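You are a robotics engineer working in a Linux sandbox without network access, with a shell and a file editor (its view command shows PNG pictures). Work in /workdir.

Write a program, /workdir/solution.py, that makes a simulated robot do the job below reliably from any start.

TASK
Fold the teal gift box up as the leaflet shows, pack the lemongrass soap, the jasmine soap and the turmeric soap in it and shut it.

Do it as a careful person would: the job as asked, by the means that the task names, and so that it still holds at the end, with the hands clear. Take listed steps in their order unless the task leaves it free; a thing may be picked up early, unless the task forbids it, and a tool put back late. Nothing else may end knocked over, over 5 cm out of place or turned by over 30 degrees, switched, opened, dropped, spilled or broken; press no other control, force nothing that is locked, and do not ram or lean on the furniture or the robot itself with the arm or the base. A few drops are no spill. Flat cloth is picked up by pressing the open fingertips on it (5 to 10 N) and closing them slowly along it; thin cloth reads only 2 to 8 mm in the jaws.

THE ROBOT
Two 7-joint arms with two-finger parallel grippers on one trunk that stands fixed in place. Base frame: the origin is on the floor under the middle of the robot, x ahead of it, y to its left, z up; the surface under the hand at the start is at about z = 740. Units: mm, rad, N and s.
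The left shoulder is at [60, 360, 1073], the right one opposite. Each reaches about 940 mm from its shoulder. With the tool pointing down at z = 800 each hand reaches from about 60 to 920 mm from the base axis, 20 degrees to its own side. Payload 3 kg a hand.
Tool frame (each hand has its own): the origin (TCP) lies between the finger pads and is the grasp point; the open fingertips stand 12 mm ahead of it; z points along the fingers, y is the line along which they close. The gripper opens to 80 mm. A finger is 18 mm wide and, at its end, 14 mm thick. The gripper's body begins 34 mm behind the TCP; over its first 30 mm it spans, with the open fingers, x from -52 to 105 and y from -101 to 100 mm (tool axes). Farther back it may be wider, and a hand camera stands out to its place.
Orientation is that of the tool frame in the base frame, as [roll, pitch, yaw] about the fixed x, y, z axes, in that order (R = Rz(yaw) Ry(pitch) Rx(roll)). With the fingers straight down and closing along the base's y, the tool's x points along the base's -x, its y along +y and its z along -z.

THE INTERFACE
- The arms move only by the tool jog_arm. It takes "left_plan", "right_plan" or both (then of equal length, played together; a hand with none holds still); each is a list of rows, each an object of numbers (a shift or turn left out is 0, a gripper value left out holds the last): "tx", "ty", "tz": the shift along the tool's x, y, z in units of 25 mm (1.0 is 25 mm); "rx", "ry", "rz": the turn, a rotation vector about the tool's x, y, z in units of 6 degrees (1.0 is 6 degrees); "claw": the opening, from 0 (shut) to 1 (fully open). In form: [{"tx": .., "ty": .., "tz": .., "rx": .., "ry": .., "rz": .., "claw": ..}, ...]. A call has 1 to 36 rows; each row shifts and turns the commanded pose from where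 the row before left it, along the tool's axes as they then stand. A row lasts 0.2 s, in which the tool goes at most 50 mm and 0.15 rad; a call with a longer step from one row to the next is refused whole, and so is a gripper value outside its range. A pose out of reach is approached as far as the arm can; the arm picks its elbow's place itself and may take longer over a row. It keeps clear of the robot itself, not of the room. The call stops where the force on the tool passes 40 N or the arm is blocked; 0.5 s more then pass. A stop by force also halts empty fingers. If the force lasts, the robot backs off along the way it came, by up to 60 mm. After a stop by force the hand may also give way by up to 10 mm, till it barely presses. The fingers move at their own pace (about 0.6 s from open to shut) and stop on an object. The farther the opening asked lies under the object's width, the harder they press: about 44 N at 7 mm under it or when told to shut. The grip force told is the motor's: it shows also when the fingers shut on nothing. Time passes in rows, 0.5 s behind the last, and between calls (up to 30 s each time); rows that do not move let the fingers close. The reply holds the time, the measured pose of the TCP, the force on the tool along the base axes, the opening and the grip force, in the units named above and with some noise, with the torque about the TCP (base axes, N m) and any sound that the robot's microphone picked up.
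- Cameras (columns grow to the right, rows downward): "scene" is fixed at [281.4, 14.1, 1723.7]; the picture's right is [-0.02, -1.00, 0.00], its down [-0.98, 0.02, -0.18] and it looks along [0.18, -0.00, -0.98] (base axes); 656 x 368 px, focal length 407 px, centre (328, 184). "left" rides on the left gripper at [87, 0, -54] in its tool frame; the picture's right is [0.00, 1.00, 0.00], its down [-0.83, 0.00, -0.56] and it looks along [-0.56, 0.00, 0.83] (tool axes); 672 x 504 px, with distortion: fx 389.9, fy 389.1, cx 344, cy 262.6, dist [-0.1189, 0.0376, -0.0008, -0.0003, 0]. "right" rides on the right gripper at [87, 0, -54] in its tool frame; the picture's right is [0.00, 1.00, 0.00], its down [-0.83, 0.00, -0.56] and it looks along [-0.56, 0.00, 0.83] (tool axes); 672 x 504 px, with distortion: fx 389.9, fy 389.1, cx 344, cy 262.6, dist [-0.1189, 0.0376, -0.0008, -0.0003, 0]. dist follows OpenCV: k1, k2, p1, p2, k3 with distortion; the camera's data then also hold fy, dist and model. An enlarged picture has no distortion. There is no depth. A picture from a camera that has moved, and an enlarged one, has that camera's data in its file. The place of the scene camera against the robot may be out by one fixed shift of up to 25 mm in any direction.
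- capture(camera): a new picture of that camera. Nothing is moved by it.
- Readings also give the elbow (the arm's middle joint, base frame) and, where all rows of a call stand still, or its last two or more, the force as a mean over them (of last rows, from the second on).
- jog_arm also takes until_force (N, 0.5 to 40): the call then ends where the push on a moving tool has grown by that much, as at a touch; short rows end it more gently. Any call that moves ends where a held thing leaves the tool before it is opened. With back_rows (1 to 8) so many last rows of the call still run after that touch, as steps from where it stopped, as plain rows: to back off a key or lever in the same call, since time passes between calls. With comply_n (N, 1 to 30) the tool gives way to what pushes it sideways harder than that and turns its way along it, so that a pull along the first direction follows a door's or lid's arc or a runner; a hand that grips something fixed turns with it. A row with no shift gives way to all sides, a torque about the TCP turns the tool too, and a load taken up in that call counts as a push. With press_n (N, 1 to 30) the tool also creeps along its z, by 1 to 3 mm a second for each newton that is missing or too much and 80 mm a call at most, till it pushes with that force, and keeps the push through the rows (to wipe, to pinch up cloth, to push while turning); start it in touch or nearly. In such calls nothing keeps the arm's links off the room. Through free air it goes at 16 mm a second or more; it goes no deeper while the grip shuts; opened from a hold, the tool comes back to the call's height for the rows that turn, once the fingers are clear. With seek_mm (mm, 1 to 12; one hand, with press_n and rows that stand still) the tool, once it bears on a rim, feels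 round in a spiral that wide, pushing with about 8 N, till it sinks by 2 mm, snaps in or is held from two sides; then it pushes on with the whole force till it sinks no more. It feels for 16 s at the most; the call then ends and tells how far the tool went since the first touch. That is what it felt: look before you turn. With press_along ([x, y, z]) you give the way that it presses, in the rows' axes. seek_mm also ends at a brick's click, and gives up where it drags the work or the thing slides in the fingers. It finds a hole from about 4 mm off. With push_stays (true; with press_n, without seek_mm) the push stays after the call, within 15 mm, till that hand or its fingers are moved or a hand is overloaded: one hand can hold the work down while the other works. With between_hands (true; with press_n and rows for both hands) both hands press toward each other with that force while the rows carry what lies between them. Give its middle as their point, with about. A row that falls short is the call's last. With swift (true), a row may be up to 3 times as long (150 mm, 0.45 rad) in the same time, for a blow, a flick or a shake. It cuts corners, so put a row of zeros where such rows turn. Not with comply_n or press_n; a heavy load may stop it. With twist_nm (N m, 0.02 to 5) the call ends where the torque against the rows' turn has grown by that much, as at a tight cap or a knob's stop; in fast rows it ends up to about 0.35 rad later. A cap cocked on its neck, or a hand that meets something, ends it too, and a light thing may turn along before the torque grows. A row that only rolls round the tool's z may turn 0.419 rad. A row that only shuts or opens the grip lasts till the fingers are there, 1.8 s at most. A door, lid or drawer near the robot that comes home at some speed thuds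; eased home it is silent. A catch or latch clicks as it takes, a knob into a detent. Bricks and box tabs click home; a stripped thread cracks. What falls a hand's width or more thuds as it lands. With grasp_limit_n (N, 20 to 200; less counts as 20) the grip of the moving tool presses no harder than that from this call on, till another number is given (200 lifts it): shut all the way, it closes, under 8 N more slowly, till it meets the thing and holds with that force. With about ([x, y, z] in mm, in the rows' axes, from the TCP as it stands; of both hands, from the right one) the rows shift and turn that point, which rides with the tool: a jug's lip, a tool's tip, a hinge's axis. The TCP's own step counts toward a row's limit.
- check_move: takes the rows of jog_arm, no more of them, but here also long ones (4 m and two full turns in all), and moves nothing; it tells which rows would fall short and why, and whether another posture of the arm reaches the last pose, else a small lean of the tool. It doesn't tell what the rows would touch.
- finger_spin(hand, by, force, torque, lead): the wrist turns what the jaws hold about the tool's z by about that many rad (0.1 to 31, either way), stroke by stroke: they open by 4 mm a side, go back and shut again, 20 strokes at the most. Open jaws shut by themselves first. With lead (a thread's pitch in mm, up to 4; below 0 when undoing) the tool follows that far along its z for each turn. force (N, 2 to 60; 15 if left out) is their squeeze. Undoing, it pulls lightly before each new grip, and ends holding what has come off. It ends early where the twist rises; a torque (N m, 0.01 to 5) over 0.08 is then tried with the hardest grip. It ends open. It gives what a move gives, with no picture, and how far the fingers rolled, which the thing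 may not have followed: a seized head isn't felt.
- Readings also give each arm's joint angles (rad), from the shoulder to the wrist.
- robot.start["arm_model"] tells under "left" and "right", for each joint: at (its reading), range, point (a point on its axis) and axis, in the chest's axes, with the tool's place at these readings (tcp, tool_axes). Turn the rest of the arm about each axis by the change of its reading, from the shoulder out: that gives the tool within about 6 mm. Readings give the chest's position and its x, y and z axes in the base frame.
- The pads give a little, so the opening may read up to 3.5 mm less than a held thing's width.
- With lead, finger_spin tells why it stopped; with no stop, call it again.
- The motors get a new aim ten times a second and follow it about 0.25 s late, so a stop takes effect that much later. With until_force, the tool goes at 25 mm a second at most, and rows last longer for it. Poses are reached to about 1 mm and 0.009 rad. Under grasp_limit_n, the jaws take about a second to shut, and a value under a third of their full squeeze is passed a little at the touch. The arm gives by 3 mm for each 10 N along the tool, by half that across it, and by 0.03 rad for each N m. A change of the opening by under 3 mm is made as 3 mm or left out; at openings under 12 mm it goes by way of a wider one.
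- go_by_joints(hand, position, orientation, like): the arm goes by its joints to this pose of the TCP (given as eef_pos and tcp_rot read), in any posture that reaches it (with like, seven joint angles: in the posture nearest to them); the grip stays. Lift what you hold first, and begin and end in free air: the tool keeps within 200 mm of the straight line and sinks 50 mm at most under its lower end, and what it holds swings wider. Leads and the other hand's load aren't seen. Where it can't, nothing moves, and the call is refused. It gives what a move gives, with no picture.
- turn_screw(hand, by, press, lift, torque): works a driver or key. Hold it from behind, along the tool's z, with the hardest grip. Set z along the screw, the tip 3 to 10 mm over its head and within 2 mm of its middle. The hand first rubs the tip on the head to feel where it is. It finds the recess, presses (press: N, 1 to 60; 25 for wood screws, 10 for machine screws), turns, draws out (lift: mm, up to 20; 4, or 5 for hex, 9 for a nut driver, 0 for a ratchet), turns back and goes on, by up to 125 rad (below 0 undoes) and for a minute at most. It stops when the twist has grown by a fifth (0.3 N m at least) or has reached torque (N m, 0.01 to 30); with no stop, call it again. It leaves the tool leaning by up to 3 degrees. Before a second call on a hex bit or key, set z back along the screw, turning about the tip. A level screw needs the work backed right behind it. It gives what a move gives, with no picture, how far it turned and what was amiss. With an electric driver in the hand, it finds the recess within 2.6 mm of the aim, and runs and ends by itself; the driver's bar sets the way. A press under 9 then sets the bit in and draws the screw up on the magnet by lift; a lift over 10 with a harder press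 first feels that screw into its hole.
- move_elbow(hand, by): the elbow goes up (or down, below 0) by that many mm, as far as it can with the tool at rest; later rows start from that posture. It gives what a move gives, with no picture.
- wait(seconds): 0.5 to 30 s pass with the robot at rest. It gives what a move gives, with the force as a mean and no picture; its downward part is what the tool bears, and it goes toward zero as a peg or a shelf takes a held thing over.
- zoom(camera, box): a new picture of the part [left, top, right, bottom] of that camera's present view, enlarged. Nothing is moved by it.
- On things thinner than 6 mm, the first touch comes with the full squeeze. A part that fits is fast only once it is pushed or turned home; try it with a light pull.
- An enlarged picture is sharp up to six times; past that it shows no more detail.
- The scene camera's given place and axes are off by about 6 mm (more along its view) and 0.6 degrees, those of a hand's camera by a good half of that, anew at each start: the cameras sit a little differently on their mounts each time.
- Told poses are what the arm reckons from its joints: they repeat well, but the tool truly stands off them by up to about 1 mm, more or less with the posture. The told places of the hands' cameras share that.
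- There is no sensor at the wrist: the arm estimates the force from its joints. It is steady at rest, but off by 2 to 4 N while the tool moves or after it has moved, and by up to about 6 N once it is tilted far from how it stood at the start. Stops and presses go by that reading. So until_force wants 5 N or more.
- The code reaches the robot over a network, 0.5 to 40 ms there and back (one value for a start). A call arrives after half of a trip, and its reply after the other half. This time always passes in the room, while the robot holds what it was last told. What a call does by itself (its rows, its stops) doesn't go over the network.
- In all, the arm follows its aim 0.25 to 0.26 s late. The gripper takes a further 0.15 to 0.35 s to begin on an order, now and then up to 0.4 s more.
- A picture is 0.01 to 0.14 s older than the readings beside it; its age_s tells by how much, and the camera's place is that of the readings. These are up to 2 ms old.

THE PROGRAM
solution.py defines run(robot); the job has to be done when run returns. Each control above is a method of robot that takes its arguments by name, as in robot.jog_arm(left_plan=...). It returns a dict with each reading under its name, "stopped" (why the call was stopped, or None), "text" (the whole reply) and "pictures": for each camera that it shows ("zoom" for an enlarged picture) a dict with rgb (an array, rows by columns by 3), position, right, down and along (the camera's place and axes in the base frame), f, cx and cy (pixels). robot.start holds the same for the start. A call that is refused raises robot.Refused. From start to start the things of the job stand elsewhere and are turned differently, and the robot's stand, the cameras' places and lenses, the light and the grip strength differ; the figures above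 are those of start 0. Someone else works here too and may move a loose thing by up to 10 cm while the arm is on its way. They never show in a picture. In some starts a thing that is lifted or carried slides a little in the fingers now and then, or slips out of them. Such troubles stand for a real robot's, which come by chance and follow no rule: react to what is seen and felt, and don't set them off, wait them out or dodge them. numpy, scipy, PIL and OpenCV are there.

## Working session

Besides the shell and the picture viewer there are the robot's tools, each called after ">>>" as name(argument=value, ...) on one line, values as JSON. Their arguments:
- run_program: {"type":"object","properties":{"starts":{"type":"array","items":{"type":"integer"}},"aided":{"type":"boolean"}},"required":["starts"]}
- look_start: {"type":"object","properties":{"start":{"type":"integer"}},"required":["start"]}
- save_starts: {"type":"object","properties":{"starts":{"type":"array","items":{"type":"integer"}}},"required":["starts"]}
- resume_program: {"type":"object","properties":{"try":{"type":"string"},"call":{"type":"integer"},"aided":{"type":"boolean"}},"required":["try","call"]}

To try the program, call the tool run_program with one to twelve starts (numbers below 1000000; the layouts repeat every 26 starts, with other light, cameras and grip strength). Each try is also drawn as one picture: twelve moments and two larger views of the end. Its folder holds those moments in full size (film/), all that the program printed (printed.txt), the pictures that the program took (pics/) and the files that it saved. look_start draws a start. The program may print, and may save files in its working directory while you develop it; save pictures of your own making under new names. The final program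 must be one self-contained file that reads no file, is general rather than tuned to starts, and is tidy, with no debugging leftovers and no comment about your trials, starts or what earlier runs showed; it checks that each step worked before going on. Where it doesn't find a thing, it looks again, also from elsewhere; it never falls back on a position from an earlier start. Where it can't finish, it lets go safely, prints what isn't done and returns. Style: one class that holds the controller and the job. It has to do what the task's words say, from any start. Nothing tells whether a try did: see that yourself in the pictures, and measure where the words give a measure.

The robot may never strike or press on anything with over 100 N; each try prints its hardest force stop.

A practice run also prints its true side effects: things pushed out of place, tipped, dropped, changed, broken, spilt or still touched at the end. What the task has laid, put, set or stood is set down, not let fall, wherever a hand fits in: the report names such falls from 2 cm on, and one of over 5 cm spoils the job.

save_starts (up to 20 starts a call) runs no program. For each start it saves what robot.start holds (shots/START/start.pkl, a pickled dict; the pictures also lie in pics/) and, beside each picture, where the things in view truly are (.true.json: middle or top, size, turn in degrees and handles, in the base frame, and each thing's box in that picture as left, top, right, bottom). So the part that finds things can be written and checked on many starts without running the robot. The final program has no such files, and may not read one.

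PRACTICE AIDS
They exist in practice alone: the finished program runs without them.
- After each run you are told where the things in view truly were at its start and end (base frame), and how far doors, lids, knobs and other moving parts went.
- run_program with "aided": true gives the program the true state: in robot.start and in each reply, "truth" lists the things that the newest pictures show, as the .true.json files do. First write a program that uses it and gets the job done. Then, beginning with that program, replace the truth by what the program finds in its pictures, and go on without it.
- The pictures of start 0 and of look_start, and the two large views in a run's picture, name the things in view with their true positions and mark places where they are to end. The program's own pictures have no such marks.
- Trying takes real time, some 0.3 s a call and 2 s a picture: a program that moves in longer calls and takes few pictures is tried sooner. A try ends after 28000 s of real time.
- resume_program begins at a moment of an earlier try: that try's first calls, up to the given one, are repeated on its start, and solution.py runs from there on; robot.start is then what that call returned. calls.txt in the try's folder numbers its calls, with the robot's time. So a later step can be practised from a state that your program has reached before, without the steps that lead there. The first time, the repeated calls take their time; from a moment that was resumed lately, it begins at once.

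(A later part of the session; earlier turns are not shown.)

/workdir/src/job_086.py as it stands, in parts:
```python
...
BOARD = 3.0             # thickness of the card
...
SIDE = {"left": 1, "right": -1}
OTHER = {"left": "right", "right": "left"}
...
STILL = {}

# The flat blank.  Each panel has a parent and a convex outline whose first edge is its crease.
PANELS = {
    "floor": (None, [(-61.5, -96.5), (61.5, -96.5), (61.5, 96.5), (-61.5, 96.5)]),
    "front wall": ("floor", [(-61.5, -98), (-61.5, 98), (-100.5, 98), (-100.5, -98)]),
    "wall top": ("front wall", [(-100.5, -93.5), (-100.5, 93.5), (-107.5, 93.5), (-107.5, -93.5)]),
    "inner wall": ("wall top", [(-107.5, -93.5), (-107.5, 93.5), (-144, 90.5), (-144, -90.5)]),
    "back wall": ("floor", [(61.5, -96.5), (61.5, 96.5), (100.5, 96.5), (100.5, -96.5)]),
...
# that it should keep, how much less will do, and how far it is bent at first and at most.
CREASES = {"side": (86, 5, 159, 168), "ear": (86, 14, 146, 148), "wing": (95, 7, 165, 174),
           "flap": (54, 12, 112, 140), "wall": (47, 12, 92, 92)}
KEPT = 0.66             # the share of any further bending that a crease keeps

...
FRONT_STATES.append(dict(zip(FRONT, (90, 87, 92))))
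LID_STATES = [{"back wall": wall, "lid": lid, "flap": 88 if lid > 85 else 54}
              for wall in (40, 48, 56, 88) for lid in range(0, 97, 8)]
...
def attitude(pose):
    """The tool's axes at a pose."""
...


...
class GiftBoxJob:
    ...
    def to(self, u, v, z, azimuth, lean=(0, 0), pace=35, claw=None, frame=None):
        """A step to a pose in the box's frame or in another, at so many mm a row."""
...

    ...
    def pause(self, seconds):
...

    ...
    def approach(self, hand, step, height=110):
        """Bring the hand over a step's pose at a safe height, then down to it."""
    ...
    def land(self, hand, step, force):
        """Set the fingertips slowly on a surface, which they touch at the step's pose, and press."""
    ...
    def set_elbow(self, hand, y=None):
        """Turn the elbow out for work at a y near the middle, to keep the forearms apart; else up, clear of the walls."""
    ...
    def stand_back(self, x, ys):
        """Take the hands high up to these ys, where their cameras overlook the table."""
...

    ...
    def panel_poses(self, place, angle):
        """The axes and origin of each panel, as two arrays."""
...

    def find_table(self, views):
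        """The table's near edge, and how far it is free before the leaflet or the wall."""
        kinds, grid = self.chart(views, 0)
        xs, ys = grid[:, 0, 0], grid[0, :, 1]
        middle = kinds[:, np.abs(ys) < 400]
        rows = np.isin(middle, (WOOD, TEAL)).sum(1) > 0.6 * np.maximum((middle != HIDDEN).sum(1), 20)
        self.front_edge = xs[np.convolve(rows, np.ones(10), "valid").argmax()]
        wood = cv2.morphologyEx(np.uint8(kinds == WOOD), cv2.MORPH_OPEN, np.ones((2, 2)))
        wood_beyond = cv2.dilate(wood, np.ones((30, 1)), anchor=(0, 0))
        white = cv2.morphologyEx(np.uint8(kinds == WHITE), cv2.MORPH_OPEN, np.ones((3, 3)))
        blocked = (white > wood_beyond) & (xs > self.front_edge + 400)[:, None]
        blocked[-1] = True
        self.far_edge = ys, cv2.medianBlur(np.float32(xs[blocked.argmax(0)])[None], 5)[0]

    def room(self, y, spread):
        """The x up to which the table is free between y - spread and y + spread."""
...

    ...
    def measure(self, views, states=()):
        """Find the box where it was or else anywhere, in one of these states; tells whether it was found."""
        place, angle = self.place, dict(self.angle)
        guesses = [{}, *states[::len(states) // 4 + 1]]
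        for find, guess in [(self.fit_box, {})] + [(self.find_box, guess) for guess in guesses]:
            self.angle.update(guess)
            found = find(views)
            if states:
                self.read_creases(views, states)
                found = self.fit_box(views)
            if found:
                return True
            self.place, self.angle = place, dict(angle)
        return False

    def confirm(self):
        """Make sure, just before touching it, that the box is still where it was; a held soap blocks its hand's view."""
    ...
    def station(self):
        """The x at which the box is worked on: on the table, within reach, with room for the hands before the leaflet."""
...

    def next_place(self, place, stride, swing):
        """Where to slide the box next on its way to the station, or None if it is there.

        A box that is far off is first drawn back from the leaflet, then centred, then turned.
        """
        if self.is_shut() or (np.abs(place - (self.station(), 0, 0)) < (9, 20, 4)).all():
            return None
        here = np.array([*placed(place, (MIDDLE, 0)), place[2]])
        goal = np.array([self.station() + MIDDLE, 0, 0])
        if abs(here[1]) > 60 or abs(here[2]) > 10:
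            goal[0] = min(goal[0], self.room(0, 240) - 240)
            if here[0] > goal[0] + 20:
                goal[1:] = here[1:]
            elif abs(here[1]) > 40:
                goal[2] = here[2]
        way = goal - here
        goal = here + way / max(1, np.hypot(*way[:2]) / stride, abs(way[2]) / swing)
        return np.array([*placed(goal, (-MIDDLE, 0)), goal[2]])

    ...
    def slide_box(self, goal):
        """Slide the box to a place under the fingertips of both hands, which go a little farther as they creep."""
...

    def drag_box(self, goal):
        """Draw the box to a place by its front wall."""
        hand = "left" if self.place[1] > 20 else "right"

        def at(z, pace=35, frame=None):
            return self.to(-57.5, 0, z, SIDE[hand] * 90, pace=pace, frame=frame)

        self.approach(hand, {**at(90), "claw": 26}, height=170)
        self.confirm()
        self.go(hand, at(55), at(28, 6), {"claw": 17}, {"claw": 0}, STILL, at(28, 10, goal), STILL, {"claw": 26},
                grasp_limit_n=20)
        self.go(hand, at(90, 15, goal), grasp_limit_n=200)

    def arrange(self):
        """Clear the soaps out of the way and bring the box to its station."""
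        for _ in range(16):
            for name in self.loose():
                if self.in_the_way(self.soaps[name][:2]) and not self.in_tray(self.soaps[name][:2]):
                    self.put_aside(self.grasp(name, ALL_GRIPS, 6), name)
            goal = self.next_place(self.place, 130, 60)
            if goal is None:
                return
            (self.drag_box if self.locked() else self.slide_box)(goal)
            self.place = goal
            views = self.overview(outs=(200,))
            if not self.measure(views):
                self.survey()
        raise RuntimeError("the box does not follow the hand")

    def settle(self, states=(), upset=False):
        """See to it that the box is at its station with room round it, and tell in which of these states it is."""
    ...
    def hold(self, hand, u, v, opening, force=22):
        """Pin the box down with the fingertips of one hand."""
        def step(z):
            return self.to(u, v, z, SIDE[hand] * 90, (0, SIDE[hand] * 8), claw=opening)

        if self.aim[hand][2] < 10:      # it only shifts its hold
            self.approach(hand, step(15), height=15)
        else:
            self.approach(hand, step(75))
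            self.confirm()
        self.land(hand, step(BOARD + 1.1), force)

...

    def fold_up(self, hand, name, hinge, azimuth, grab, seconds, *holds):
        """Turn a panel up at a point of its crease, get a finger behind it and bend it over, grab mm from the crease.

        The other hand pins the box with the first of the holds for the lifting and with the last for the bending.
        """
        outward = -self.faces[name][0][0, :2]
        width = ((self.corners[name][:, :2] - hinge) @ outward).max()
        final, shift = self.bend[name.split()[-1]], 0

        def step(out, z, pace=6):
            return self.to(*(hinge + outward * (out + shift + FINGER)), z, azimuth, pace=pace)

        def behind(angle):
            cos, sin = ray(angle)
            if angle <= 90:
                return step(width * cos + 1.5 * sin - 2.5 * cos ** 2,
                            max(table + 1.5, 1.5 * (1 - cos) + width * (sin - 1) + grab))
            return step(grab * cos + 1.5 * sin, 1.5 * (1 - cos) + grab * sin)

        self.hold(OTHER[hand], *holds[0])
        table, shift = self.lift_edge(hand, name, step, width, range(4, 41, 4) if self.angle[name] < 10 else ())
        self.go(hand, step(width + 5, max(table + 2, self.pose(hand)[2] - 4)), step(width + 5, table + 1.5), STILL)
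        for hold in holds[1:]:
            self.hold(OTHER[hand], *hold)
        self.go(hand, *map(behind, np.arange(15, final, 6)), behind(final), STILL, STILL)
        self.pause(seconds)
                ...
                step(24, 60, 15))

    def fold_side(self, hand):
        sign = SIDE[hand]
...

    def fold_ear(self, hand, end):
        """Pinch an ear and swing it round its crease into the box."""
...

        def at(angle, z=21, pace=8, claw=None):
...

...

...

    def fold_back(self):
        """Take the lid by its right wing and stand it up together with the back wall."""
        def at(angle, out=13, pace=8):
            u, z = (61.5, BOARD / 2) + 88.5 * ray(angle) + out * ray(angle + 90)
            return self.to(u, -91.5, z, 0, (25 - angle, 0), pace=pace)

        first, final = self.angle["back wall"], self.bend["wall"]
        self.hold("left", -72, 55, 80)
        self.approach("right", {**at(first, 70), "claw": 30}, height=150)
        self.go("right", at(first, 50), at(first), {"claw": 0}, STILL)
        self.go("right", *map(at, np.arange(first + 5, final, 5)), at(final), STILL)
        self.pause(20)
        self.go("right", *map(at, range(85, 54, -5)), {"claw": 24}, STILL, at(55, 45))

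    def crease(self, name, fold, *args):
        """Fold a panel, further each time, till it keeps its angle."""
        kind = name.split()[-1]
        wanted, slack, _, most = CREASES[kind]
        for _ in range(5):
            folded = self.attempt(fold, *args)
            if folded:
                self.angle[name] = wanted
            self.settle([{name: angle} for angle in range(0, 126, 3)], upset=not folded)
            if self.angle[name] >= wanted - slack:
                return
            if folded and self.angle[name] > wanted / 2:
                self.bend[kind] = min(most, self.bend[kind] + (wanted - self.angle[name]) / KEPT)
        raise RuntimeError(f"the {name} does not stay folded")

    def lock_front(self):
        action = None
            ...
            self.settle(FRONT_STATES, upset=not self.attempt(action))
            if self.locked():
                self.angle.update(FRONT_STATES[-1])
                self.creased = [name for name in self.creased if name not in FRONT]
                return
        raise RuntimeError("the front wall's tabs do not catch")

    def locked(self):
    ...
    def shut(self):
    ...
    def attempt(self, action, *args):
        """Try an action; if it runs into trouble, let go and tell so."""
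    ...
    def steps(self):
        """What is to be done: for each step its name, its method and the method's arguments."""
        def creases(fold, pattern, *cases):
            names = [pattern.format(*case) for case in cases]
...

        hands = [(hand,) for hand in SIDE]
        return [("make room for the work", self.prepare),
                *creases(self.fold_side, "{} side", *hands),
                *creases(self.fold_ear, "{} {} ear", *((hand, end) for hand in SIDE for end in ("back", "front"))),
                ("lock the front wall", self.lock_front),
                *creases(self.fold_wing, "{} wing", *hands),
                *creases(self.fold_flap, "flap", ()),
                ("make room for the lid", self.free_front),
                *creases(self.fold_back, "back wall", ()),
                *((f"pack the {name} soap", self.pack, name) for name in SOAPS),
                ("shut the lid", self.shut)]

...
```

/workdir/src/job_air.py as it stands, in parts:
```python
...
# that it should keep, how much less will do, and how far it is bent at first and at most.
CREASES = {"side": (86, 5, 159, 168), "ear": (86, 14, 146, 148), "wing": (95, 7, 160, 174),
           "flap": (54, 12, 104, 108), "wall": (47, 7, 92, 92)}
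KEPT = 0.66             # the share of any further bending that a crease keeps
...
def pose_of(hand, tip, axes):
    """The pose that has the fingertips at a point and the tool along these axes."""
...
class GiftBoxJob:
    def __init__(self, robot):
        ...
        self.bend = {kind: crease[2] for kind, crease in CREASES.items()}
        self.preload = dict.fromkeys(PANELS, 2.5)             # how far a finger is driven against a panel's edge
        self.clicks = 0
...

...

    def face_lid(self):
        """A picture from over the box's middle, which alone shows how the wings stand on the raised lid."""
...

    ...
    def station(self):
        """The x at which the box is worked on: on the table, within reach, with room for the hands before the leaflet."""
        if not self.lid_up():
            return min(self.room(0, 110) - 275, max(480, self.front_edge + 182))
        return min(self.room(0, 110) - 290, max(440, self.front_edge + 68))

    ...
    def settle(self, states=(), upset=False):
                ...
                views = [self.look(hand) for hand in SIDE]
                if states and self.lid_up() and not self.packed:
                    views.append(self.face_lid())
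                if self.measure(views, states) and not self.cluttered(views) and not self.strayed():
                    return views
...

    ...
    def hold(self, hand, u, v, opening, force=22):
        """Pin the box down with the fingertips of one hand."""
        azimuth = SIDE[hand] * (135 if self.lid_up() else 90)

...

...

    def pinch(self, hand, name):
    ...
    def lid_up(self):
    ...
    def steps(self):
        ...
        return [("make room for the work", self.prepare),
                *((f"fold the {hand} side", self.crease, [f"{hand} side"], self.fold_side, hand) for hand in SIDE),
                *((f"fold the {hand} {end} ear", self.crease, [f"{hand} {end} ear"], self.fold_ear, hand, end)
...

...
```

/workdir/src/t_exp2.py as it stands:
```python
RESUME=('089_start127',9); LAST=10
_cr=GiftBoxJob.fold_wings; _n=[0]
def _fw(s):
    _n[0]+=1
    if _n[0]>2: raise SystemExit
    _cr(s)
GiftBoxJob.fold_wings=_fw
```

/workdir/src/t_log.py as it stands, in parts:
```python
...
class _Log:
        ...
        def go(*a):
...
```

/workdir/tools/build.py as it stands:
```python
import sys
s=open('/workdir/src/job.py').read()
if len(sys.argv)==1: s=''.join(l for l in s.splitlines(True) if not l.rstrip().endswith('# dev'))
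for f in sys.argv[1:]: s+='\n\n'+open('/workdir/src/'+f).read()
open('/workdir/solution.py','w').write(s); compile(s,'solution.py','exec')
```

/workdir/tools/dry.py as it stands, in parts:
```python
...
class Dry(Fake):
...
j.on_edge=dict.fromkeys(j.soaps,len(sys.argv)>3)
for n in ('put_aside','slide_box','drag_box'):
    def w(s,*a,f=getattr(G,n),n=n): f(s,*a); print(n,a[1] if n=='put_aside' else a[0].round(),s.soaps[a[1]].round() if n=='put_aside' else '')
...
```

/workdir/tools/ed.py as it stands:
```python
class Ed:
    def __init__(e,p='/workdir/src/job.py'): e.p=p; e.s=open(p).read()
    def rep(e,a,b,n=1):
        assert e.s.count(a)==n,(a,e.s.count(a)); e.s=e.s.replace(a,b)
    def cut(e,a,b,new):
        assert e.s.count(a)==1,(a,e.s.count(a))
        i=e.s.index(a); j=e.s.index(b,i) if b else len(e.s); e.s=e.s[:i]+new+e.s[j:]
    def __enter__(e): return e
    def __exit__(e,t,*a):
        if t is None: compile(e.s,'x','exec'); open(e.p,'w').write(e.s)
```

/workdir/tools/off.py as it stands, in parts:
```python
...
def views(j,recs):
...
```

```bash
cd /workdir && cat > /tmp/e.py <<'EOF'
from ed import Ed
old=open('/workdir/src/job_086.py').read()
def part(a,b): i=old.index(a); return old[i:old.index(b,i)]
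with Ed() as e:
    e.rep('''[(-61.5, -96.5), (61.5, -96.5), (61.5, 96.5), (-61.5, 96.5)]),''','''[(61.5, -96.5), (61.5, 96.5), (-61.5, 96.5), (-61.5, -96.5)]),''')
    e.rep('''# The flat blank.  Each panel has a parent and a convex outline whose first edge is its crease.
''','''# The flat blank.  Each panel has a parent and a convex outline whose first edge is its crease.
# The floor turns about its back edge when the tray is tipped.
''')
    e.rep('''"wing": (95, 7, 160, 174),
           "flap": (54, 12, 104, 108), "wall": (47, 7, 92, 92)}''','''"wing": (95, 7, 165, 174),
           "flap": (54, 12, 112, 140)}''')
    e.rep('''LID_STATES = [''','''BACK_STATES = [{"floor": tipped * wall, "back wall": wall} for tipped in (1, 0) for wall in range(0, 58, 3)]
LID_STATES = [''')
    e.rep('''self.preload = dict.fromkeys(PANELS, 2.5)             # how far a finger is driven against a panel's edge''','''self.preload = {**dict.fromkeys(PANELS, 2.5), "flap": 4.5}    # how far a finger is driven against an edge''')
    e.cut('    def face_lid(self):','    def find_table(self, views):','')
    e.rep('''                if states and self.lid_up() and not self.packed:
                    views.append(self.face_lid())
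''','')
    e.rep('''        guesses = [{}, *states[::len(states) // 4 + 1]]
''','''        guesses = [{}, *states[::len(states) // 4 + 1], *[{"floor": 0}] * self.tipped()]
''')
    e.cut('''        if not self.lid_up():
            return min(self.room''','''    def next_place(''','''        if self.angle["back wall"] < 15:
            return min(self.room(0, 110) - 275, max(480, self.front_edge + 182))
        x = min(self.room(0, 110) - 353, max(440, self.front_edge + 20))
        return x if self.tipped() else max(x, 350, self.front_edge + 68)

    def tipped(self):
        """Whether the box rests on its lid, with the tray in the air."""
        return bool(self.angle["floor"] > 15)

''')
    e.cut('    def drag_box(self, goal):','    def arrange(self):','''    def carry_tray(self, *stops, slant=0):
        """Take the tray by its front wall to some stops, each a place, a tilt and the seconds to stay there."""
        hand = "left" if self.place[1] > -20 else "right"
        sign = SIDE[hand]

        def at(back=0, pace=12, claw=None):
            axes, origin = (part[0] for part in self.panel_poses(self.place, self.angle))
            tool = axes @ attitude((0, 0, 0, sign * 90, 0, sign * slant))
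            tip = axes @ (-58.5, sign * 20, 22) + origin - back * tool[:, 2]
            return {"pose": pose_of(hand, tip, tool), "pace": pace, "claw": claw}

        self.stand_back(self.station() + 130, {OTHER[hand]: -sign * 260})
        self.set_elbow(hand)
        self.approach(hand, at(70, claw=26), height=190)
        self.confirm()
        self.go(hand, at(35), at(pace=6), {"claw": 17})
        self.pinch(hand, "front wall")
        for place, tilt, seconds in stops:
            path = []
            for state in np.linspace([*self.place, self.angle["floor"]], [*place, tilt], 24):
                self.place, self.angle["floor"] = state[:3], state[3]
                path.append(at())
            self.go(hand, *path, STILL)
            self.pause(seconds)
        self.go(hand, {"claw": 26}, STILL, at(30, 6), at(70))

    def rest(self, tipped, folding=False):
        """Set the box down at its station on its floor, or else tipped onto its lid; first fold the back wall, if asked."""
        before = dict(self.angle)
        wall = BACK if folding else self.angle["back wall"]
        self.angle.update({"back wall": wall, "floor": tipped * wall})
        place = (self.station(), 0, 0)
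        self.angle = before
        stops = [(place, 92, 20)] * folding + [(place, tipped * (wall - 4), 1)]
        self.carry_tray(*stops, slant=tipped * np.interp(place[0], (370, 460), (0, 28)))
        self.angle.update({"back wall": wall, "floor": tipped * wall})

''')
    e.rep('''KEPT = 0.66 ''','''BACK = 45
KEPT = 0.66 ''')
    e.rep('''            (self.drag_box if self.locked() else self.slide_box)(goal)
''','''            if self.locked():
                self.carry_tray((goal, self.angle["floor"], 1))
            else:
                self.slide_box(goal)
''')
    e.cut('''        azimuth = SIDE[hand] * (135 if''','''        self.land(hand, step(BOARD + 1.1), force)''',part('''        def step(z):
            return self.to(u, v, z, SIDE[hand] * 90, (0, SIDE[hand] * 8), claw=opening)''','''        self.land(hand, step(BOARD + 1.1), force)'''))
    e.cut('    def fold_side(self, hand):','    def fold_ear(self',part('    def fold_up(self','    def fold_ear(self'))
    e.cut('    def fold_back(self):','    def lock_front(self):','''    def fold_back(self):
        """Fold the back wall by tipping the tray on end, while the table keeps the lid flat; leave the box on its lid."""
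        for _ in range(4):
            self.settle(BACK_STATES, upset=not self.attempt(self.rest, True, True))
            if self.angle["back wall"] > 38:
                return
        raise RuntimeError("the back wall does not stay folded")

    def rest_on(self, part):
        """See to it that the box rests on its lid or on its floor."""
        for _ in range(4):
            if self.tipped() == (part == "lid"):
                return
            self.settle(BACK_STATES, upset=not self.attempt(self.rest, part == "lid"))
        raise RuntimeError(f"the box does not rest on its {part}")

    def fold_wing(self, hand):
        sign = SIDE[hand]
        self.rest_on("lid")
        self.fold_up(hand, f"{hand} wing", np.array([176, sign * 92]), sign * 180, 21, 8,
                     (134, -sign * 22, 60), (136, -sign * 56, 60))

    def fold_flap(self):
        """Crease the flap only lightly: its spring against the front wall is what keeps the lid shut."""
        self.rest_on("lid")
        self.fold_up("left", "flap", np.array([213.5, 26]), 90, 21, 2, (137, -50, 80, 26))

'''+part('    def crease(self, name','    def lock_front(self):'))
    e.cut('''                *((f"fold the {hand} side"''','''                *((f"pack the''','''                *creases(self.fold_side, "{} side", *hands),
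                *creases(self.fold_ear, "{} {} ear", *((hand, end) for hand in SIDE for end in ("back", "front"))),
                ("lock the front wall", self.lock_front),
                ("fold the back wall", self.fold_back),
                *creases(self.fold_wing, "{} wing", *hands),
                *creases(self.fold_flap, "flap", ()),
                ("stand the box on its floor", self.rest_on, "floor"),
''')
    e.rep('''        return [("make room for the work"''',part('''        def creases(fold, pattern''','''        return [("make room for the work"''')+'''        return [("make room for the work"''')
EOF
./py /tmp/e.py && sed -i "s/'slide_box','drag_box'/'slide_box'/" tools/dry.py && ./py tools/dry.py 23 300 && ./py tools/dry.py 25 444 && sed -i "s/^_SH={/_SH={'floor':'TILT',/" src/t_log.py && echo "RESUME=('085_start127',8); LAST=12" > src/t_exp2.py && ./py tools/build.py t_log.py t_exp2.py
```

```text
slide_box [482.   0.   0.] 
The box is folded, packed and shut.
2631 268 {'fold_up:1088': (4, 'bump/body'), 'fold_up:1090': (4, 'bump/body'), 'fold_ear:1110': (8, 'body/bump'), 'fold_up:1084': (6, 'bump/body'), 'fold_up:1085': (7, 'bump/body'), 'close_lid:1333': (8, 'body/bump'), 'close_lid:1334': (8, 'bump/body')}
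put_aside lemongrass [539. 300.  38.]
slide_box [626.   0.   0.] 
The box is folded, packed and shut.
2727 281 {'fold_up:1088': (4, 'bump/body'), 'fold_up:1090': (4, 'body/bump'), 'fold_ear:1110': (8, 'body/bump'), 'fold_up:1084': (6, 'bump/body'), 'fold_up:1085': (7, 'bump/body'), 'close_lid:1333': (8, 'body/bump'), 'close_lid:1334': (8, 'bump/body')}
```

>>> resume_program(try="085_start127", call=239, aided=true)

```text
start 127: the program ran to its end; ended at 812 s after 114 calls; force stops 0; side effects: none; picture: runs/092_start127/film.png
truly, at the start (base frame, mm): teal gift box middle [389.0, -9.0, 741.0], turned -99.0 degrees; lemongrass soap middle [386.0, 365.0, 752.0], turned -115.0 degrees; teal gift box inside top [391.0, -9.0, 743.0], turned -99.0 degrees; jasmine soap middle [497.0, 265.0, 752.0], turned 127.0 degrees; turmeric soap middle [468.0, -222.0, 752.0], turned -11.0 degrees; leaflet middle [737.0, -106.0, 873.0], turned -100.0 degrees; teal gift box right lid wing middle [531.0, -138.0, 741.0], turned to 0.0 degrees (shut 90.0, open 0.0); teal gift box lid flap middle [616.0, -44.0, 741.0], turned to 0.0 degrees (shut 90.0, open 0.0); teal gift box lid middle [545.0, -33.0, 741.0], turned to -0.0 degrees (shut 90.0, open 0.0); teal gift box right back ear middle [451.0, -136.0, 741.0], turned to 0.0 degrees (shut 90.0, open 0.0); teal gift box back wall middle [470.0, -21.0, 741.0], turned to -0.0 degrees (shut 90.0, open 0.0); teal gift box right side middle [372.0, -124.0, 741.0], turned to 0.0 degrees (shut 90.0, open 0.0); teal gift box left back ear middle [487.0, 93.0, 741.0], turned to 0.0 degrees (shut 90.0, open 0.0); teal gift box left side middle [407.0, 106.0, 741.0], turned to 0.0 degrees (shut 90.0, open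 0.0); teal gift box left lid wing middle [564.0, 72.0, 741.0], turned to 0.0 degrees (shut 90.0, open 0.0); teal gift box left front ear middle [326.0, 118.0, 741.0], turned to 0.0 degrees (shut 90.0, open 0.0)
truly, at the end (base frame, mm): teal gift box middle [351.0, -2.0, 742.0], turned -90.0 degrees; lemongrass soap middle [386.0, 365.0, 752.0], turned -115.0 degrees; teal gift box inside top [353.0, -2.0, 743.0], turned -90.0 degrees; jasmine soap middle [497.0, 265.0, 752.0], turned 127.0 degrees; turmeric soap middle [468.0, -222.0, 752.0], turned -11.0 degrees; teal gift box right lid wing middle [475.0, -92.0, 819.0], turned to 94.4 degrees (shut 90.0, open 0.0); teal gift box left lid wing middle [475.0, 90.0, 819.0], turned to 94.1 degrees (shut 90.0, open 0.0); teal gift box right side middle [351.0, -98.0, 761.0], turned to 89.7 degrees (shut 90.0, open 0.0); teal gift box left side middle [351.0, 95.0, 761.0], turned to 89.3 degrees (shut 90.0, open 0.0); teal gift box right back ear middle [411.0, -76.0, 761.0], turned to 85.3 degrees (shut 90.0, open 0.0); teal gift box left back ear middle [411.0, 73.0, 761.0], turned to 85.1 degrees (shut 90.0, open 0.0); teal gift box lid flap middle [523.0, -1.0, 860.0], turned to 52.4 degrees (shut 90.0, open 0.0); teal gift box lid middle [483.0, -1.0, 806.0], turned to -0.1 degrees (shut 90.0, open 0.0); teal gift box wall top middle [292.0, -2.0, 781.0], turned to 84.9 degrees (shut 90.0, open 0.0); teal gift box back wall middle [427.0, -1.0, 755.0], turned to 42.9 degrees (shut 90.0, open 0.0); teal gift box inner wall middle [296.0, -2.0, 762.0], turned to 94.0 degrees (shut 90.0, open 0.0)
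truly, parts that move: teal gift box right lid wing turns from 90 (shut) to 0 (open) degrees: 0 at the start, 0 to 158.7 on the way, 94.4 at the end; teal gift box lid flap turns from 90 (shut) to 0 (open) degrees: 0 at the start, 0 to 95.3 on the way, 52.4 at the end; teal gift box lid turns from 90 (shut) to 0 (open) degrees: -0 at the start, -0.1 to 1.4 on the way, -0.1 at the end; teal gift box right back ear turns from 90 (shut) to 0 (open) degrees: 0 at the start, 0 to 89.3 on the way, 85.3 at the end; teal gift box back wall turns from 90 (shut) to 0 (open) degrees: -0 at the start, -0 to 88.1 on the way, 42.9 at the end; teal gift box right side turns from 90 (shut) to 0 (open) degrees: 0 at the start, 0 to 89.8 on the way, 89.7 at the end; teal gift box left back ear turns from 90 (shut) to 0 (open) degrees: 0 at the start, 0 to 89.3 on the way, 85.1 at the end; teal gift box left side turns from 90 (shut) to 0 (open) degrees: 0 at the start, 0 to 89.3 on the way, 89.3 at the end
The box is folded, packed and shut.
353 calls RW94 FL52 LID-0 RBE85 BW43 RS90 LBE85 LS89 LW94 LFE90 FW89 WT85 IW94 RFE90
```

```bash
cd /workdir && grep -v "approach\|set_elbow\|stand_by\|stand_back" runs/092_start127/log.txt | head -70 | cut -c1-220
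```

```text
=== 8 fold the back wall (call 239)
   fit [247, 248] True [(120, 121), (186, 192)] [292.0 0.1 -0.0] err[-0.6 0.3 -0.1] sp[0.0 -1.1] RFE90/90
249 548s carry_tray:955<rest:974 L[-58.5 20.2 22.1]a90 F[-2 -1 1] w16/0 s2y221 err[-0.6 0.3 -0.1] 
250 549s pinch:1031<carry_tray:956 L[-58.5 20.2 22.1]a90 F[-2 -1 2] w9/28 s2y221 err[-0.6 0.5 -0.2] IW92
251 554s carry_tray:962<rest:974 L[86.4 20.4 122.3]a90 F[-2 2 7] w9/28 s27y289 err[-66.0 -0.2 0.0] t89 RBE89 BW88 LBE89
252 575s carry_tray:963<rest:974 L[86.5 20.4 122.0]a90 F[-2 2 7] w9/29 s27y289 R[208.2 -260.3 400.3]a-90 F[1 1 -0] w80/0 s3y378 err[-66.0 -0.2 0.0] t89 
253 580s carry_tray:962<rest:974 L[-16.2 20.6 95.8]a90 F[-0 2 0] w9/28 s12y286 err[-14.8 -0.2 0.0] t41 RBE85 BW44 LBE85
254 582s carry_tray:963<rest:974 L[-16.2 20.5 95.9]a90 F[-0 2 0] w9/28 s12y286 R[208.2 -260.2 400.3]a-90 F[-0 1 -0] w80/0 s3y378 err[-14.6 -0.3 0.2] t41 
255 585s carry_tray:964<rest:974 L[28.9 20.3 148.6]a90 F[-2 2 1] w26/0 s10y295 err[-17.0 -0.2 0.0] t44 WT86
   fit [264, 265] True [(271, 298), (156, 161)] [290.3 0.0 -0.1] err[-22.1 -0.2 -0.2] sp[0.3 -1.3] RFE90/90
   read TILT 45/None BW 45/44.0
   fit [264, 265] True [(272, 293), (156, 157)] [290.1 -0.0 -0.1] err[-22.3 -0.2 -0.2] sp[0.2 -1.4] TILT45/0 BW45/44
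=== 9 fold the left wing (call 265)
   fit [268, 269] True [(213, 216), (134, 134)] [290.6 -0.3 -0.1] err[-13.0 -0.6 -0.0] sp[0.5 -1.8] TILT44/0 BW45/44
270 612s land:252<hold:1028 R[133.6 -22.7 3.3]a-90 F[-4 -3 20] w60/0 s49y431 err[-13.0 -0.6 -0.0] t44 
273 620s land:252<lift_edge:1048 L[175.6 142.0 0.5]a180 F[-1 1 4] w0/22 s36y444 err[-13.0 -0.6 -0.0] t44 
274 622s lift_edge:1051<fold_up:1084 L[176.3 134.9 0.9]a180 F[-0 6 3] w0/22 s36y440 err[-13.0 -0.6 -0.0] t44 
275 625s lift_edge:1061<fold_up:1084 L[176.4 131.2 15.5]a180 F[-1 8 -2] w0/22 s36y440 err[-13.0 -0.6 -0.0] t44 LW28
276 626s fold_up:1085<fold_wing:1206 L[175.6 140.2 1.1]a180 F[0 -1 1] w0/22 s37y455 err[-13.0 -0.6 -0.0] t44 LW9
278 632s land:252<hold:1028 R[135.6 -56.1 3.3]a-90 F[-2 -2 21] w60/0 s48y456 err[-12.8 -0.7 0.3] t44 
279 638s fold_up:1088<fold_wing:1206 L[176.3 84.0 10.4]a180 F[-1 -0 5] w0/21 s42y437 err[-12.8 -1.0 0.3] t44 LW158
280 646s fold_up:1089<fold_wing:1206 L[176.3 84.0 10.2]a180 F[-1 -1 4] w0/21 s42y437 R[135.7 -56.2 3.2]a-90 F[-2 -1 21] w60/0 s48y456 err[-12.8 -1.0 0.3] t44 
281 649s fold_up:1090<fold_wing:1206 L[176.1 128.9 59.7]a180 F[-1 0 -3] w0/22 s40y472 err[-12.8 -1.0 0.3] t44 LW94
   fit [287, 288] True [(293, 317), (149, 150)] [289.3 0.9 -0.6] err[-22.3 0.1 -0.3] sp[0.2 -1.4] TILT45/0 BW45/44
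   read LW 93/94.1
   fit [287, 288] True [(289, 315), (146, 147)] [289.3 0.9 -0.6] err[-22.3 0.1 -0.3] sp[0.2 -1.3] TILT45/0 LW94/94
=== 10 fold the right wing (call 288)
   fit [291, 292] True [(188, 212), (132, 135)] [289.8 0.6 -0.5] err[-13.3 -0.1 -0.2] sp[-0.4 -1.2] TILT45/0 LW94/94
293 670s land:252<hold:1028 L[134.1 22.2 3.5]a89 F[-4 3 20] w60/0 s49y431 err[-13.3 -0.1 -0.2] t44 
296 679s land:252<lift_edge:1048 R[175.8 -142.3 -0.1]a-181 F[-0 2 3] w0/21 s37y451 err[-13.3 0.2 -0.2] t44 
297 681s lift_edge:1051<fold_up:1084 R[175.7 -135.2 0.3]a-181 F[-3 -5 5] w0/22 s38y447 err[-13.3 0.2 -0.2] t44 
298 684s lift_edge:1061<fold_up:1084 R[176.3 -131.0 15.2]a-181 F[-1 -6 -1] w0/21 s38y447 err[-13.6 0.2 -0.2] t44 RW29
299 685s fold_up:1085<fold_wing:1206 R[175.5 -140.2 0.4]a-181 F[-0 3 4] w0/22 s38y460 err[-13.6 0.2 -0.2] t44 RW9
301 691s land:252<hold:1028 L[136.1 55.4 3.6]a89 F[-2 6 20] w60/0 s48y455 err[-13.6 0.2 -0.2] t44 
302 698s fold_up:1088<fold_wing:1206 R[176.6 -84.2 10.3]a-181 F[2 1 6] w0/22 s41y432 err[-13.3 0.2 -0.2] t44 RW158
303 706s fold_up:1089<fold_wing:1206 L[136.1 55.3 3.6]a89 F[-2 6 20] w60/0 s48y455 R[176.6 -84.2 10.2]a-181 F[2 1 6] w0/22 s41y432 err[-13.3 0.2 -0.2] t44 
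304 709s fold_up:1090<fold_wing:1206 R[176.0 -128.9 59.1]a-181 F[1 1 -1] w0/22 s38y464 err[-13.3 0.2 -0.2] t44 RW94
   fit [310, 311] True [(226, 257), (165, 167)] [289.6 0.5 -0.5] err[-22.1 0.2 -0.3] sp[0.2 -1.1] TILT44/0 LW93/94
   read RW 93/94.5
   fit [310, 311] True [(223, 251), (165, 167)] [289.6 0.5 -0.5] err[-22.0 0.3 -0.3] sp[0.3 -1.1] TILT44/0 RW95/94
=== 11 fold the flap (call 311)
   fit [314, 315] True [(184, 206), (133, 143)] [290.3 -0.3 -0.4] err[-12.8 -0.7 -0.1] sp[0.5 -1.3] TILT44/0 RW96/94
316 730s land:252<hold:1028 R[136.6 -49.7 3.2]a-91 F[-4 -1 20] w80/0 s46y444 err[-11.0 -1.6 1.9] t46 BW46
319 738s land:252<lift_edge:1048 L[262.3 26.5 0.6]a89 F[0 0 4] w0/22 s52y406 err[-15.6 -1.5 1.8] t46 
320 740s lift_edge:1051<fold_up:1084 L[256.0 27.0 0.5]a90 F[7 -1 1] w0/22 s51y407 err[-15.6 -1.5 1.8] t46 
321 743s lift_edge:1061<fold_up:1084 L[250.2 28.5 16.1]a90 F[9 2 -4] w0/22 s51y412 err[-14.7 -0.4 1.5] t46 FL28
322 745s fold_up:1085<fold_flap:1212 L[260.5 26.6 1.4]a89 F[-2 -0 -1] w0/22 s53y407 err[-14.7 -0.4 1.5] t46 FL8
323 749s fold_up:1088<fold_flap:1212 L[222.0 26.7 24.2]a90 F[7 -0 3] w0/22 s52y418 err[-13.7 0.3 0.8] t46 FL95
324 752s fold_up:1089<fold_flap:1212 L[221.9 26.6 24.2]a90 F[6 -0 3] w0/22 s52y419 R[136.0 -48.7 3.2]a-90 F[-5 -1 21] w80/0 s46y444 err[-13.7 0.3 0.8] t46 
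325 754s fold_up:1090<fold_flap:1212 L[249.6 26.8 59.9]a90 F[-1 -1 -2] w0/22 s53y421 err[-13.7 0.3 0.8] t46 FL52
   fit [328, 329] True [(105, 112), (337, 360)] [285.7 -0.1 -1.7] err[-23.7 -0.3 -0.2] sp[0.3 -1.0] TILT46/0 RW96/94
   read FL 54/52.4
   fit [328, 329] True [(106, 112), (339, 363)] [285.6 -0.0 -1.7] err[-23.8 -0.3 -0.2] sp[0.3 -0.8] TILT46/0 FL51/52
=== 12 stand the box on its floor (call 329)
   fit [337, 338] True [(38, 41), (127, 136)] [286.3 0.7 -1.6] err[-18.6 0.6 0.0] sp[0.1 -0.7] TILT46/0 FL51/52
339 780s carry_tray:955<rest:974 L[-7.1 20.4 101.9]a88 F[1 2 2] w17/0 s-1y231 err[-18.6 0.6 0.0] t46 
340 781s pinch:1031<carry_tray:956 L[-7.1 20.4 101.9]a88 F[1 2 2] w9/28 s-1y231 err[-18.8 0.5 0.2] t45 IW95
341 786s carry_tray:962<rest:974 L[-58.8 20.2 23.0]a90 F[-1 -1 1] w9/28 s-3y199 err[0.0 0.8 0.0] BW43
342 788s carry_tray:963<rest:974 L[-58.6 20.4 23.0]a90 F[-2 -0 3] w9/28 s-3y198 R[71.7 -260.2 400.0]a-90 F[0 -0 1] w80/0 s4y411 err[0.0 0.8 0.0] 
343 791s carry_tray:964<rest:974 L[-58.3 20.8 92.4]a90 F[0 -0 -3] w26/0 s-1y265 err[-0.8 1.6 -0.1] 
   fit [352, 353] True [(245, 249), (220, 225)] [349.9 -2.1 0.1] err[-0.9 -0.6 0.0] sp[0.4 -0.8] TILT-0/0 FL50/52
   read TILT 0/None BW 42/42.9
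   fit [352, 353] True [(243, 249), (219, 224)] [350.0 -2.0 0.1] err[-0.9 -0.5 -0.0] sp[0.4 -0.8] TILT-0/0 FL50/52
=== end
```

```bash
cd /workdir && grep -h "read BW [0-9]*/[0-9.]*$" runs/085*/log.txt; cat > /tmp/e.py <<'EOF'
from ed import Ed
with Ed() as e:
    e.rep('BACK = 45\n','')
    e.rep('''*[{"floor": 0}] * self.tipped()]''','''*[{"floor": 0}] * (self.stance() == "lid")]''')
    e.cut('    def station(self):','    def next_place(','''    def stance(self):
        """How the box lies: flat till its back wall is folded, then on its lid with the tray in the air, or on its floor."""
        return "flat" if self.angle["back wall"] < 15 else "lid" if self.angle["floor"] > 15 else "floor"

    def station(self, stance=None):
        """The x at which the box is worked on: on the table, within reach, with room for the hands before the leaflet."""
        room, edge = self.room(0, 110), self.front_edge
        near = min(room - 353, max(440, edge + 20))
        return {"flat": min(room - 275, max(480, edge + 182)), "lid": near,
                "floor": max(near, 350, edge + 68)}[stance or self.stance()]

''')
    e.rep('''    def carry_tray(self, *stops, slant=0):
        """Take the tray by its front wall to some stops, each a place, a tilt and the seconds to stay there."""''','''    def carry_tray(self, place, *stops, slant=0):
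        """Take the tray by its front wall to a place and through some stops, each a tilt and the seconds to stay."""''')
    e.rep("for place, tilt, seconds in stops:","for tilt, seconds in stops:")
    e.cut('    def rest(self, tipped','    def arrange(self):','')
    e.rep('self.carry_tray((goal, self.angle["floor"], 1))','self.carry_tray(goal, (self.angle["floor"], 1))')
    e.cut('    def fold_back(self):','    def fold_wing(self','''    def fold_back(self):
        """Fold the back wall by tipping the tray on end while the table keeps the lid flat; the box stays on its lid."""
        x = self.station("lid")
        self.carry_tray((x, 0, 0), (92, 20), (41, 1), slant=np.interp(x, (370, 460), (0, 28)))   # the slant spares reach
        self.angle.update({"floor": 45, "back wall": 45})

    def set_down(self):
        self.carry_tray((self.station("floor"), 0, 0), (0, 1))

    def rest_on(self, stance):
        """See to it that the box, with its back wall folded, rests on its lid or on its floor."""
        for _ in range(4):
            if self.stance() != stance:
                self.settle(BACK_STATES, upset=not self.attempt(self.fold_back if stance == "lid" else self.set_down))
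        if self.stance() != stance:
            raise RuntimeError(f"the box does not come to rest on its {stance}")
        if stance == "floor":
            self.angle["floor"] = 0
            self.creased.remove("floor")

''')
    e.rep('''np.array([176, sign * 92]), sign * 180, 21, 8,
                     (134, -sign * 22, 60), (136, -sign * 56, 60))''','''np.array([179, sign * 92]), sign * 180, 21, 8,
                     (136, -sign * 22, 56), (136, -sign * 56, 56))''')
    e.rep('(137, -50, 80, 26)','(143, -50, 68, 26)')
    e.rep('("fold the back wall", self.fold_back),','("fold the back wall", self.rest_on, "lid"),')
    e.rep('np.interp(angle, (48, 80, 100), (48, 77, 90))','np.interp(angle, (0, 48, 80, 100), (0, 48, 77, 90))')
    e.rep('np.degrees(np.arctan2(z, u)) - 9, 94)','np.degrees(np.arctan2(z, u)) - 8, 94)')
EOF
./py /tmp/e.py && ./py tools/dry.py 23 300 && cat > src/t_exp2.py <<'EOF'
RESUME=('085_start127',8); LAST=8
def _fb(s,stance):
    for top,low in ((64,26),(70,29),(76,32),(82,35)):
        s.robot.w(f'-- top {top}')
        s.carry_tray((s.station("lid"),0,0),(top,8),(low,1)); s.pause(3)
        s.angle.update({"floor":low+3,"back wall":low+3}); s.settle(BACK_STATES)
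GiftBoxJob.rest_on=_fb
EOF
./py tools/build.py t_log.py t_exp2.py
```

```text
   read BW 48/47.1
   read BW 48/46.6
   read BW 48/46.5
   read BW 48/46.9
slide_box [482.   0.   0.] 
The box is folded, packed and shut.
2630 268 {'fold_up:1076': (7, 'bump/body'), 'fold_up:1078': (7, 'bump/body'), 'fold_ear:1098': (8, 'body/bump'), 'fold_up:1072': (7, 'bump/body'), 'fold_up:1073': (8, 'bump/body'), 'close_lid:1325': (8, 'body/bump'), 'close_lid:1326': (8, 'bump/body')}
```

>>> resume_program(try="085_start127", call=239, aided=true)

```text
start 127: the program ran to its end; ended at 923 s after 174 calls; force stops 0; side effects: none; picture: runs/093_start127/film.png
truly, at the start (base frame, mm): teal gift box middle [389.0, -9.0, 741.0], turned -99.0 degrees; lemongrass soap middle [386.0, 365.0, 752.0], turned -115.0 degrees; teal gift box inside top [391.0, -9.0, 743.0], turned -99.0 degrees; jasmine soap middle [497.0, 265.0, 752.0], turned 127.0 degrees; turmeric soap middle [468.0, -222.0, 752.0], turned -11.0 degrees; leaflet middle [737.0, -106.0, 873.0], turned -100.0 degrees; teal gift box right lid wing middle [531.0, -138.0, 741.0], turned to 0.0 degrees (shut 90.0, open 0.0); teal gift box lid flap middle [616.0, -44.0, 741.0], turned to 0.0 degrees (shut 90.0, open 0.0); teal gift box lid middle [545.0, -33.0, 741.0], turned to -0.0 degrees (shut 90.0, open 0.0); teal gift box right back ear middle [451.0, -136.0, 741.0], turned to 0.0 degrees (shut 90.0, open 0.0); teal gift box back wall middle [470.0, -21.0, 741.0], turned to -0.0 degrees (shut 90.0, open 0.0); teal gift box right side middle [372.0, -124.0, 741.0], turned to 0.0 degrees (shut 90.0, open 0.0); teal gift box left back ear middle [487.0, 93.0, 741.0], turned to 0.0 degrees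 (shut 90.0, open 0.0); teal gift box left side middle [407.0, 106.0, 741.0], turned to 0.0 degrees (shut 90.0, open 0.0); teal gift box left lid wing middle [564.0, 72.0, 741.0], turned to 0.0 degrees (shut 90.0, open 0.0); teal gift box left front ear middle [326.0, 118.0, 741.0], turned to 0.0 degrees (shut 90.0, open 0.0)
truly, at the end (base frame, mm): teal gift box middle [304.0, -1.0, 780.0], turned -90.0 degrees; lemongrass soap middle [386.0, 365.0, 752.0], turned -115.0 degrees; teal gift box inside top [307.0, -1.0, 780.0], turned -90.0 degrees; jasmine soap middle [497.0, 265.0, 752.0], turned 127.0 degrees; turmeric soap middle [468.0, -222.0, 752.0], turned -11.0 degrees; teal gift box right front ear middle [271.0, -74.0, 832.0], turned to 89.5 degrees (shut 90.0, open 0.0); teal gift box left front ear middle [271.0, 71.0, 832.0], turned to 89.5 degrees (shut 90.0, open 0.0); teal gift box left side middle [316.0, 95.0, 795.0], turned to 89.3 degrees (shut 90.0, open 0.0); teal gift box right side middle [317.0, -98.0, 795.0], turned to 89.6 degrees (shut 90.0, open 0.0); teal gift box wall top middle [284.0, -1.0, 848.0], turned to 80.5 degrees (shut 90.0, open 0.0); teal gift box front wall middle [269.0, -2.0, 834.0], turned to 89.3 degrees (shut 90.0, open 0.0); teal gift box inner wall middle [275.0, -2.0, 831.0], turned to 98.3 degrees (shut 90.0, open 0.0); teal gift box left back ear middle [363.0, 73.0, 758.0], turned to 85.1 degrees (shut 90.0, open 0.0); teal gift box right back ear middle [364.0, -76.0, 758.0], turned to 85.1 degrees (shut 90.0, open 0.0); teal gift box left lid wing middle [450.0, 105.0, 742.0], turned to 0.2 degrees (shut 90.0, open 0.0); teal gift box right lid wing middle [451.0, -107.0, 742.0], turned to 0.2 degrees (shut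 90.0, open 0.0)
truly, parts that move: teal gift box right lid wing turns from 90 (shut) to 0 (open) degrees: 0 at the start, 0 to 0.2 on the way, 0.2 at the end; teal gift box lid flap turns from 90 (shut) to 0 (open) degrees: 0 at the start, 0 to 0.1 on the way, 0.1 at the end; teal gift box lid turns from 90 (shut) to 0 (open) degrees: -0 at the start, -0.4 to 5.5 on the way, 0.1 at the end; teal gift box right back ear turns from 90 (shut) to 0 (open) degrees: 0 at the start, 0 to 88.6 on the way, 85.1 at the end; teal gift box back wall turns from 90 (shut) to 0 (open) degrees: -0 at the start, -0 to 78.4 on the way, 38.7 at the end; teal gift box right side turns from 90 (shut) to 0 (open) degrees: 0 at the start, 0 to 89.6 on the way, 89.6 at the end; teal gift box left back ear turns from 90 (shut) to 0 (open) degrees: 0 at the start, 0 to 88.5 on the way, 85.1 at the end; teal gift box left side turns from 90 (shut) to 0 (open) degrees: 0 at the start, 0 to 89.3 on the way, 89.3 at the end
The box is folded, packed and shut.
413 calls RW0 FL0 LID0 RBE85 BW39 RS90 LBE85 LS89 LW0 LFE90 FW89 WT80 IW98 RFE90
```

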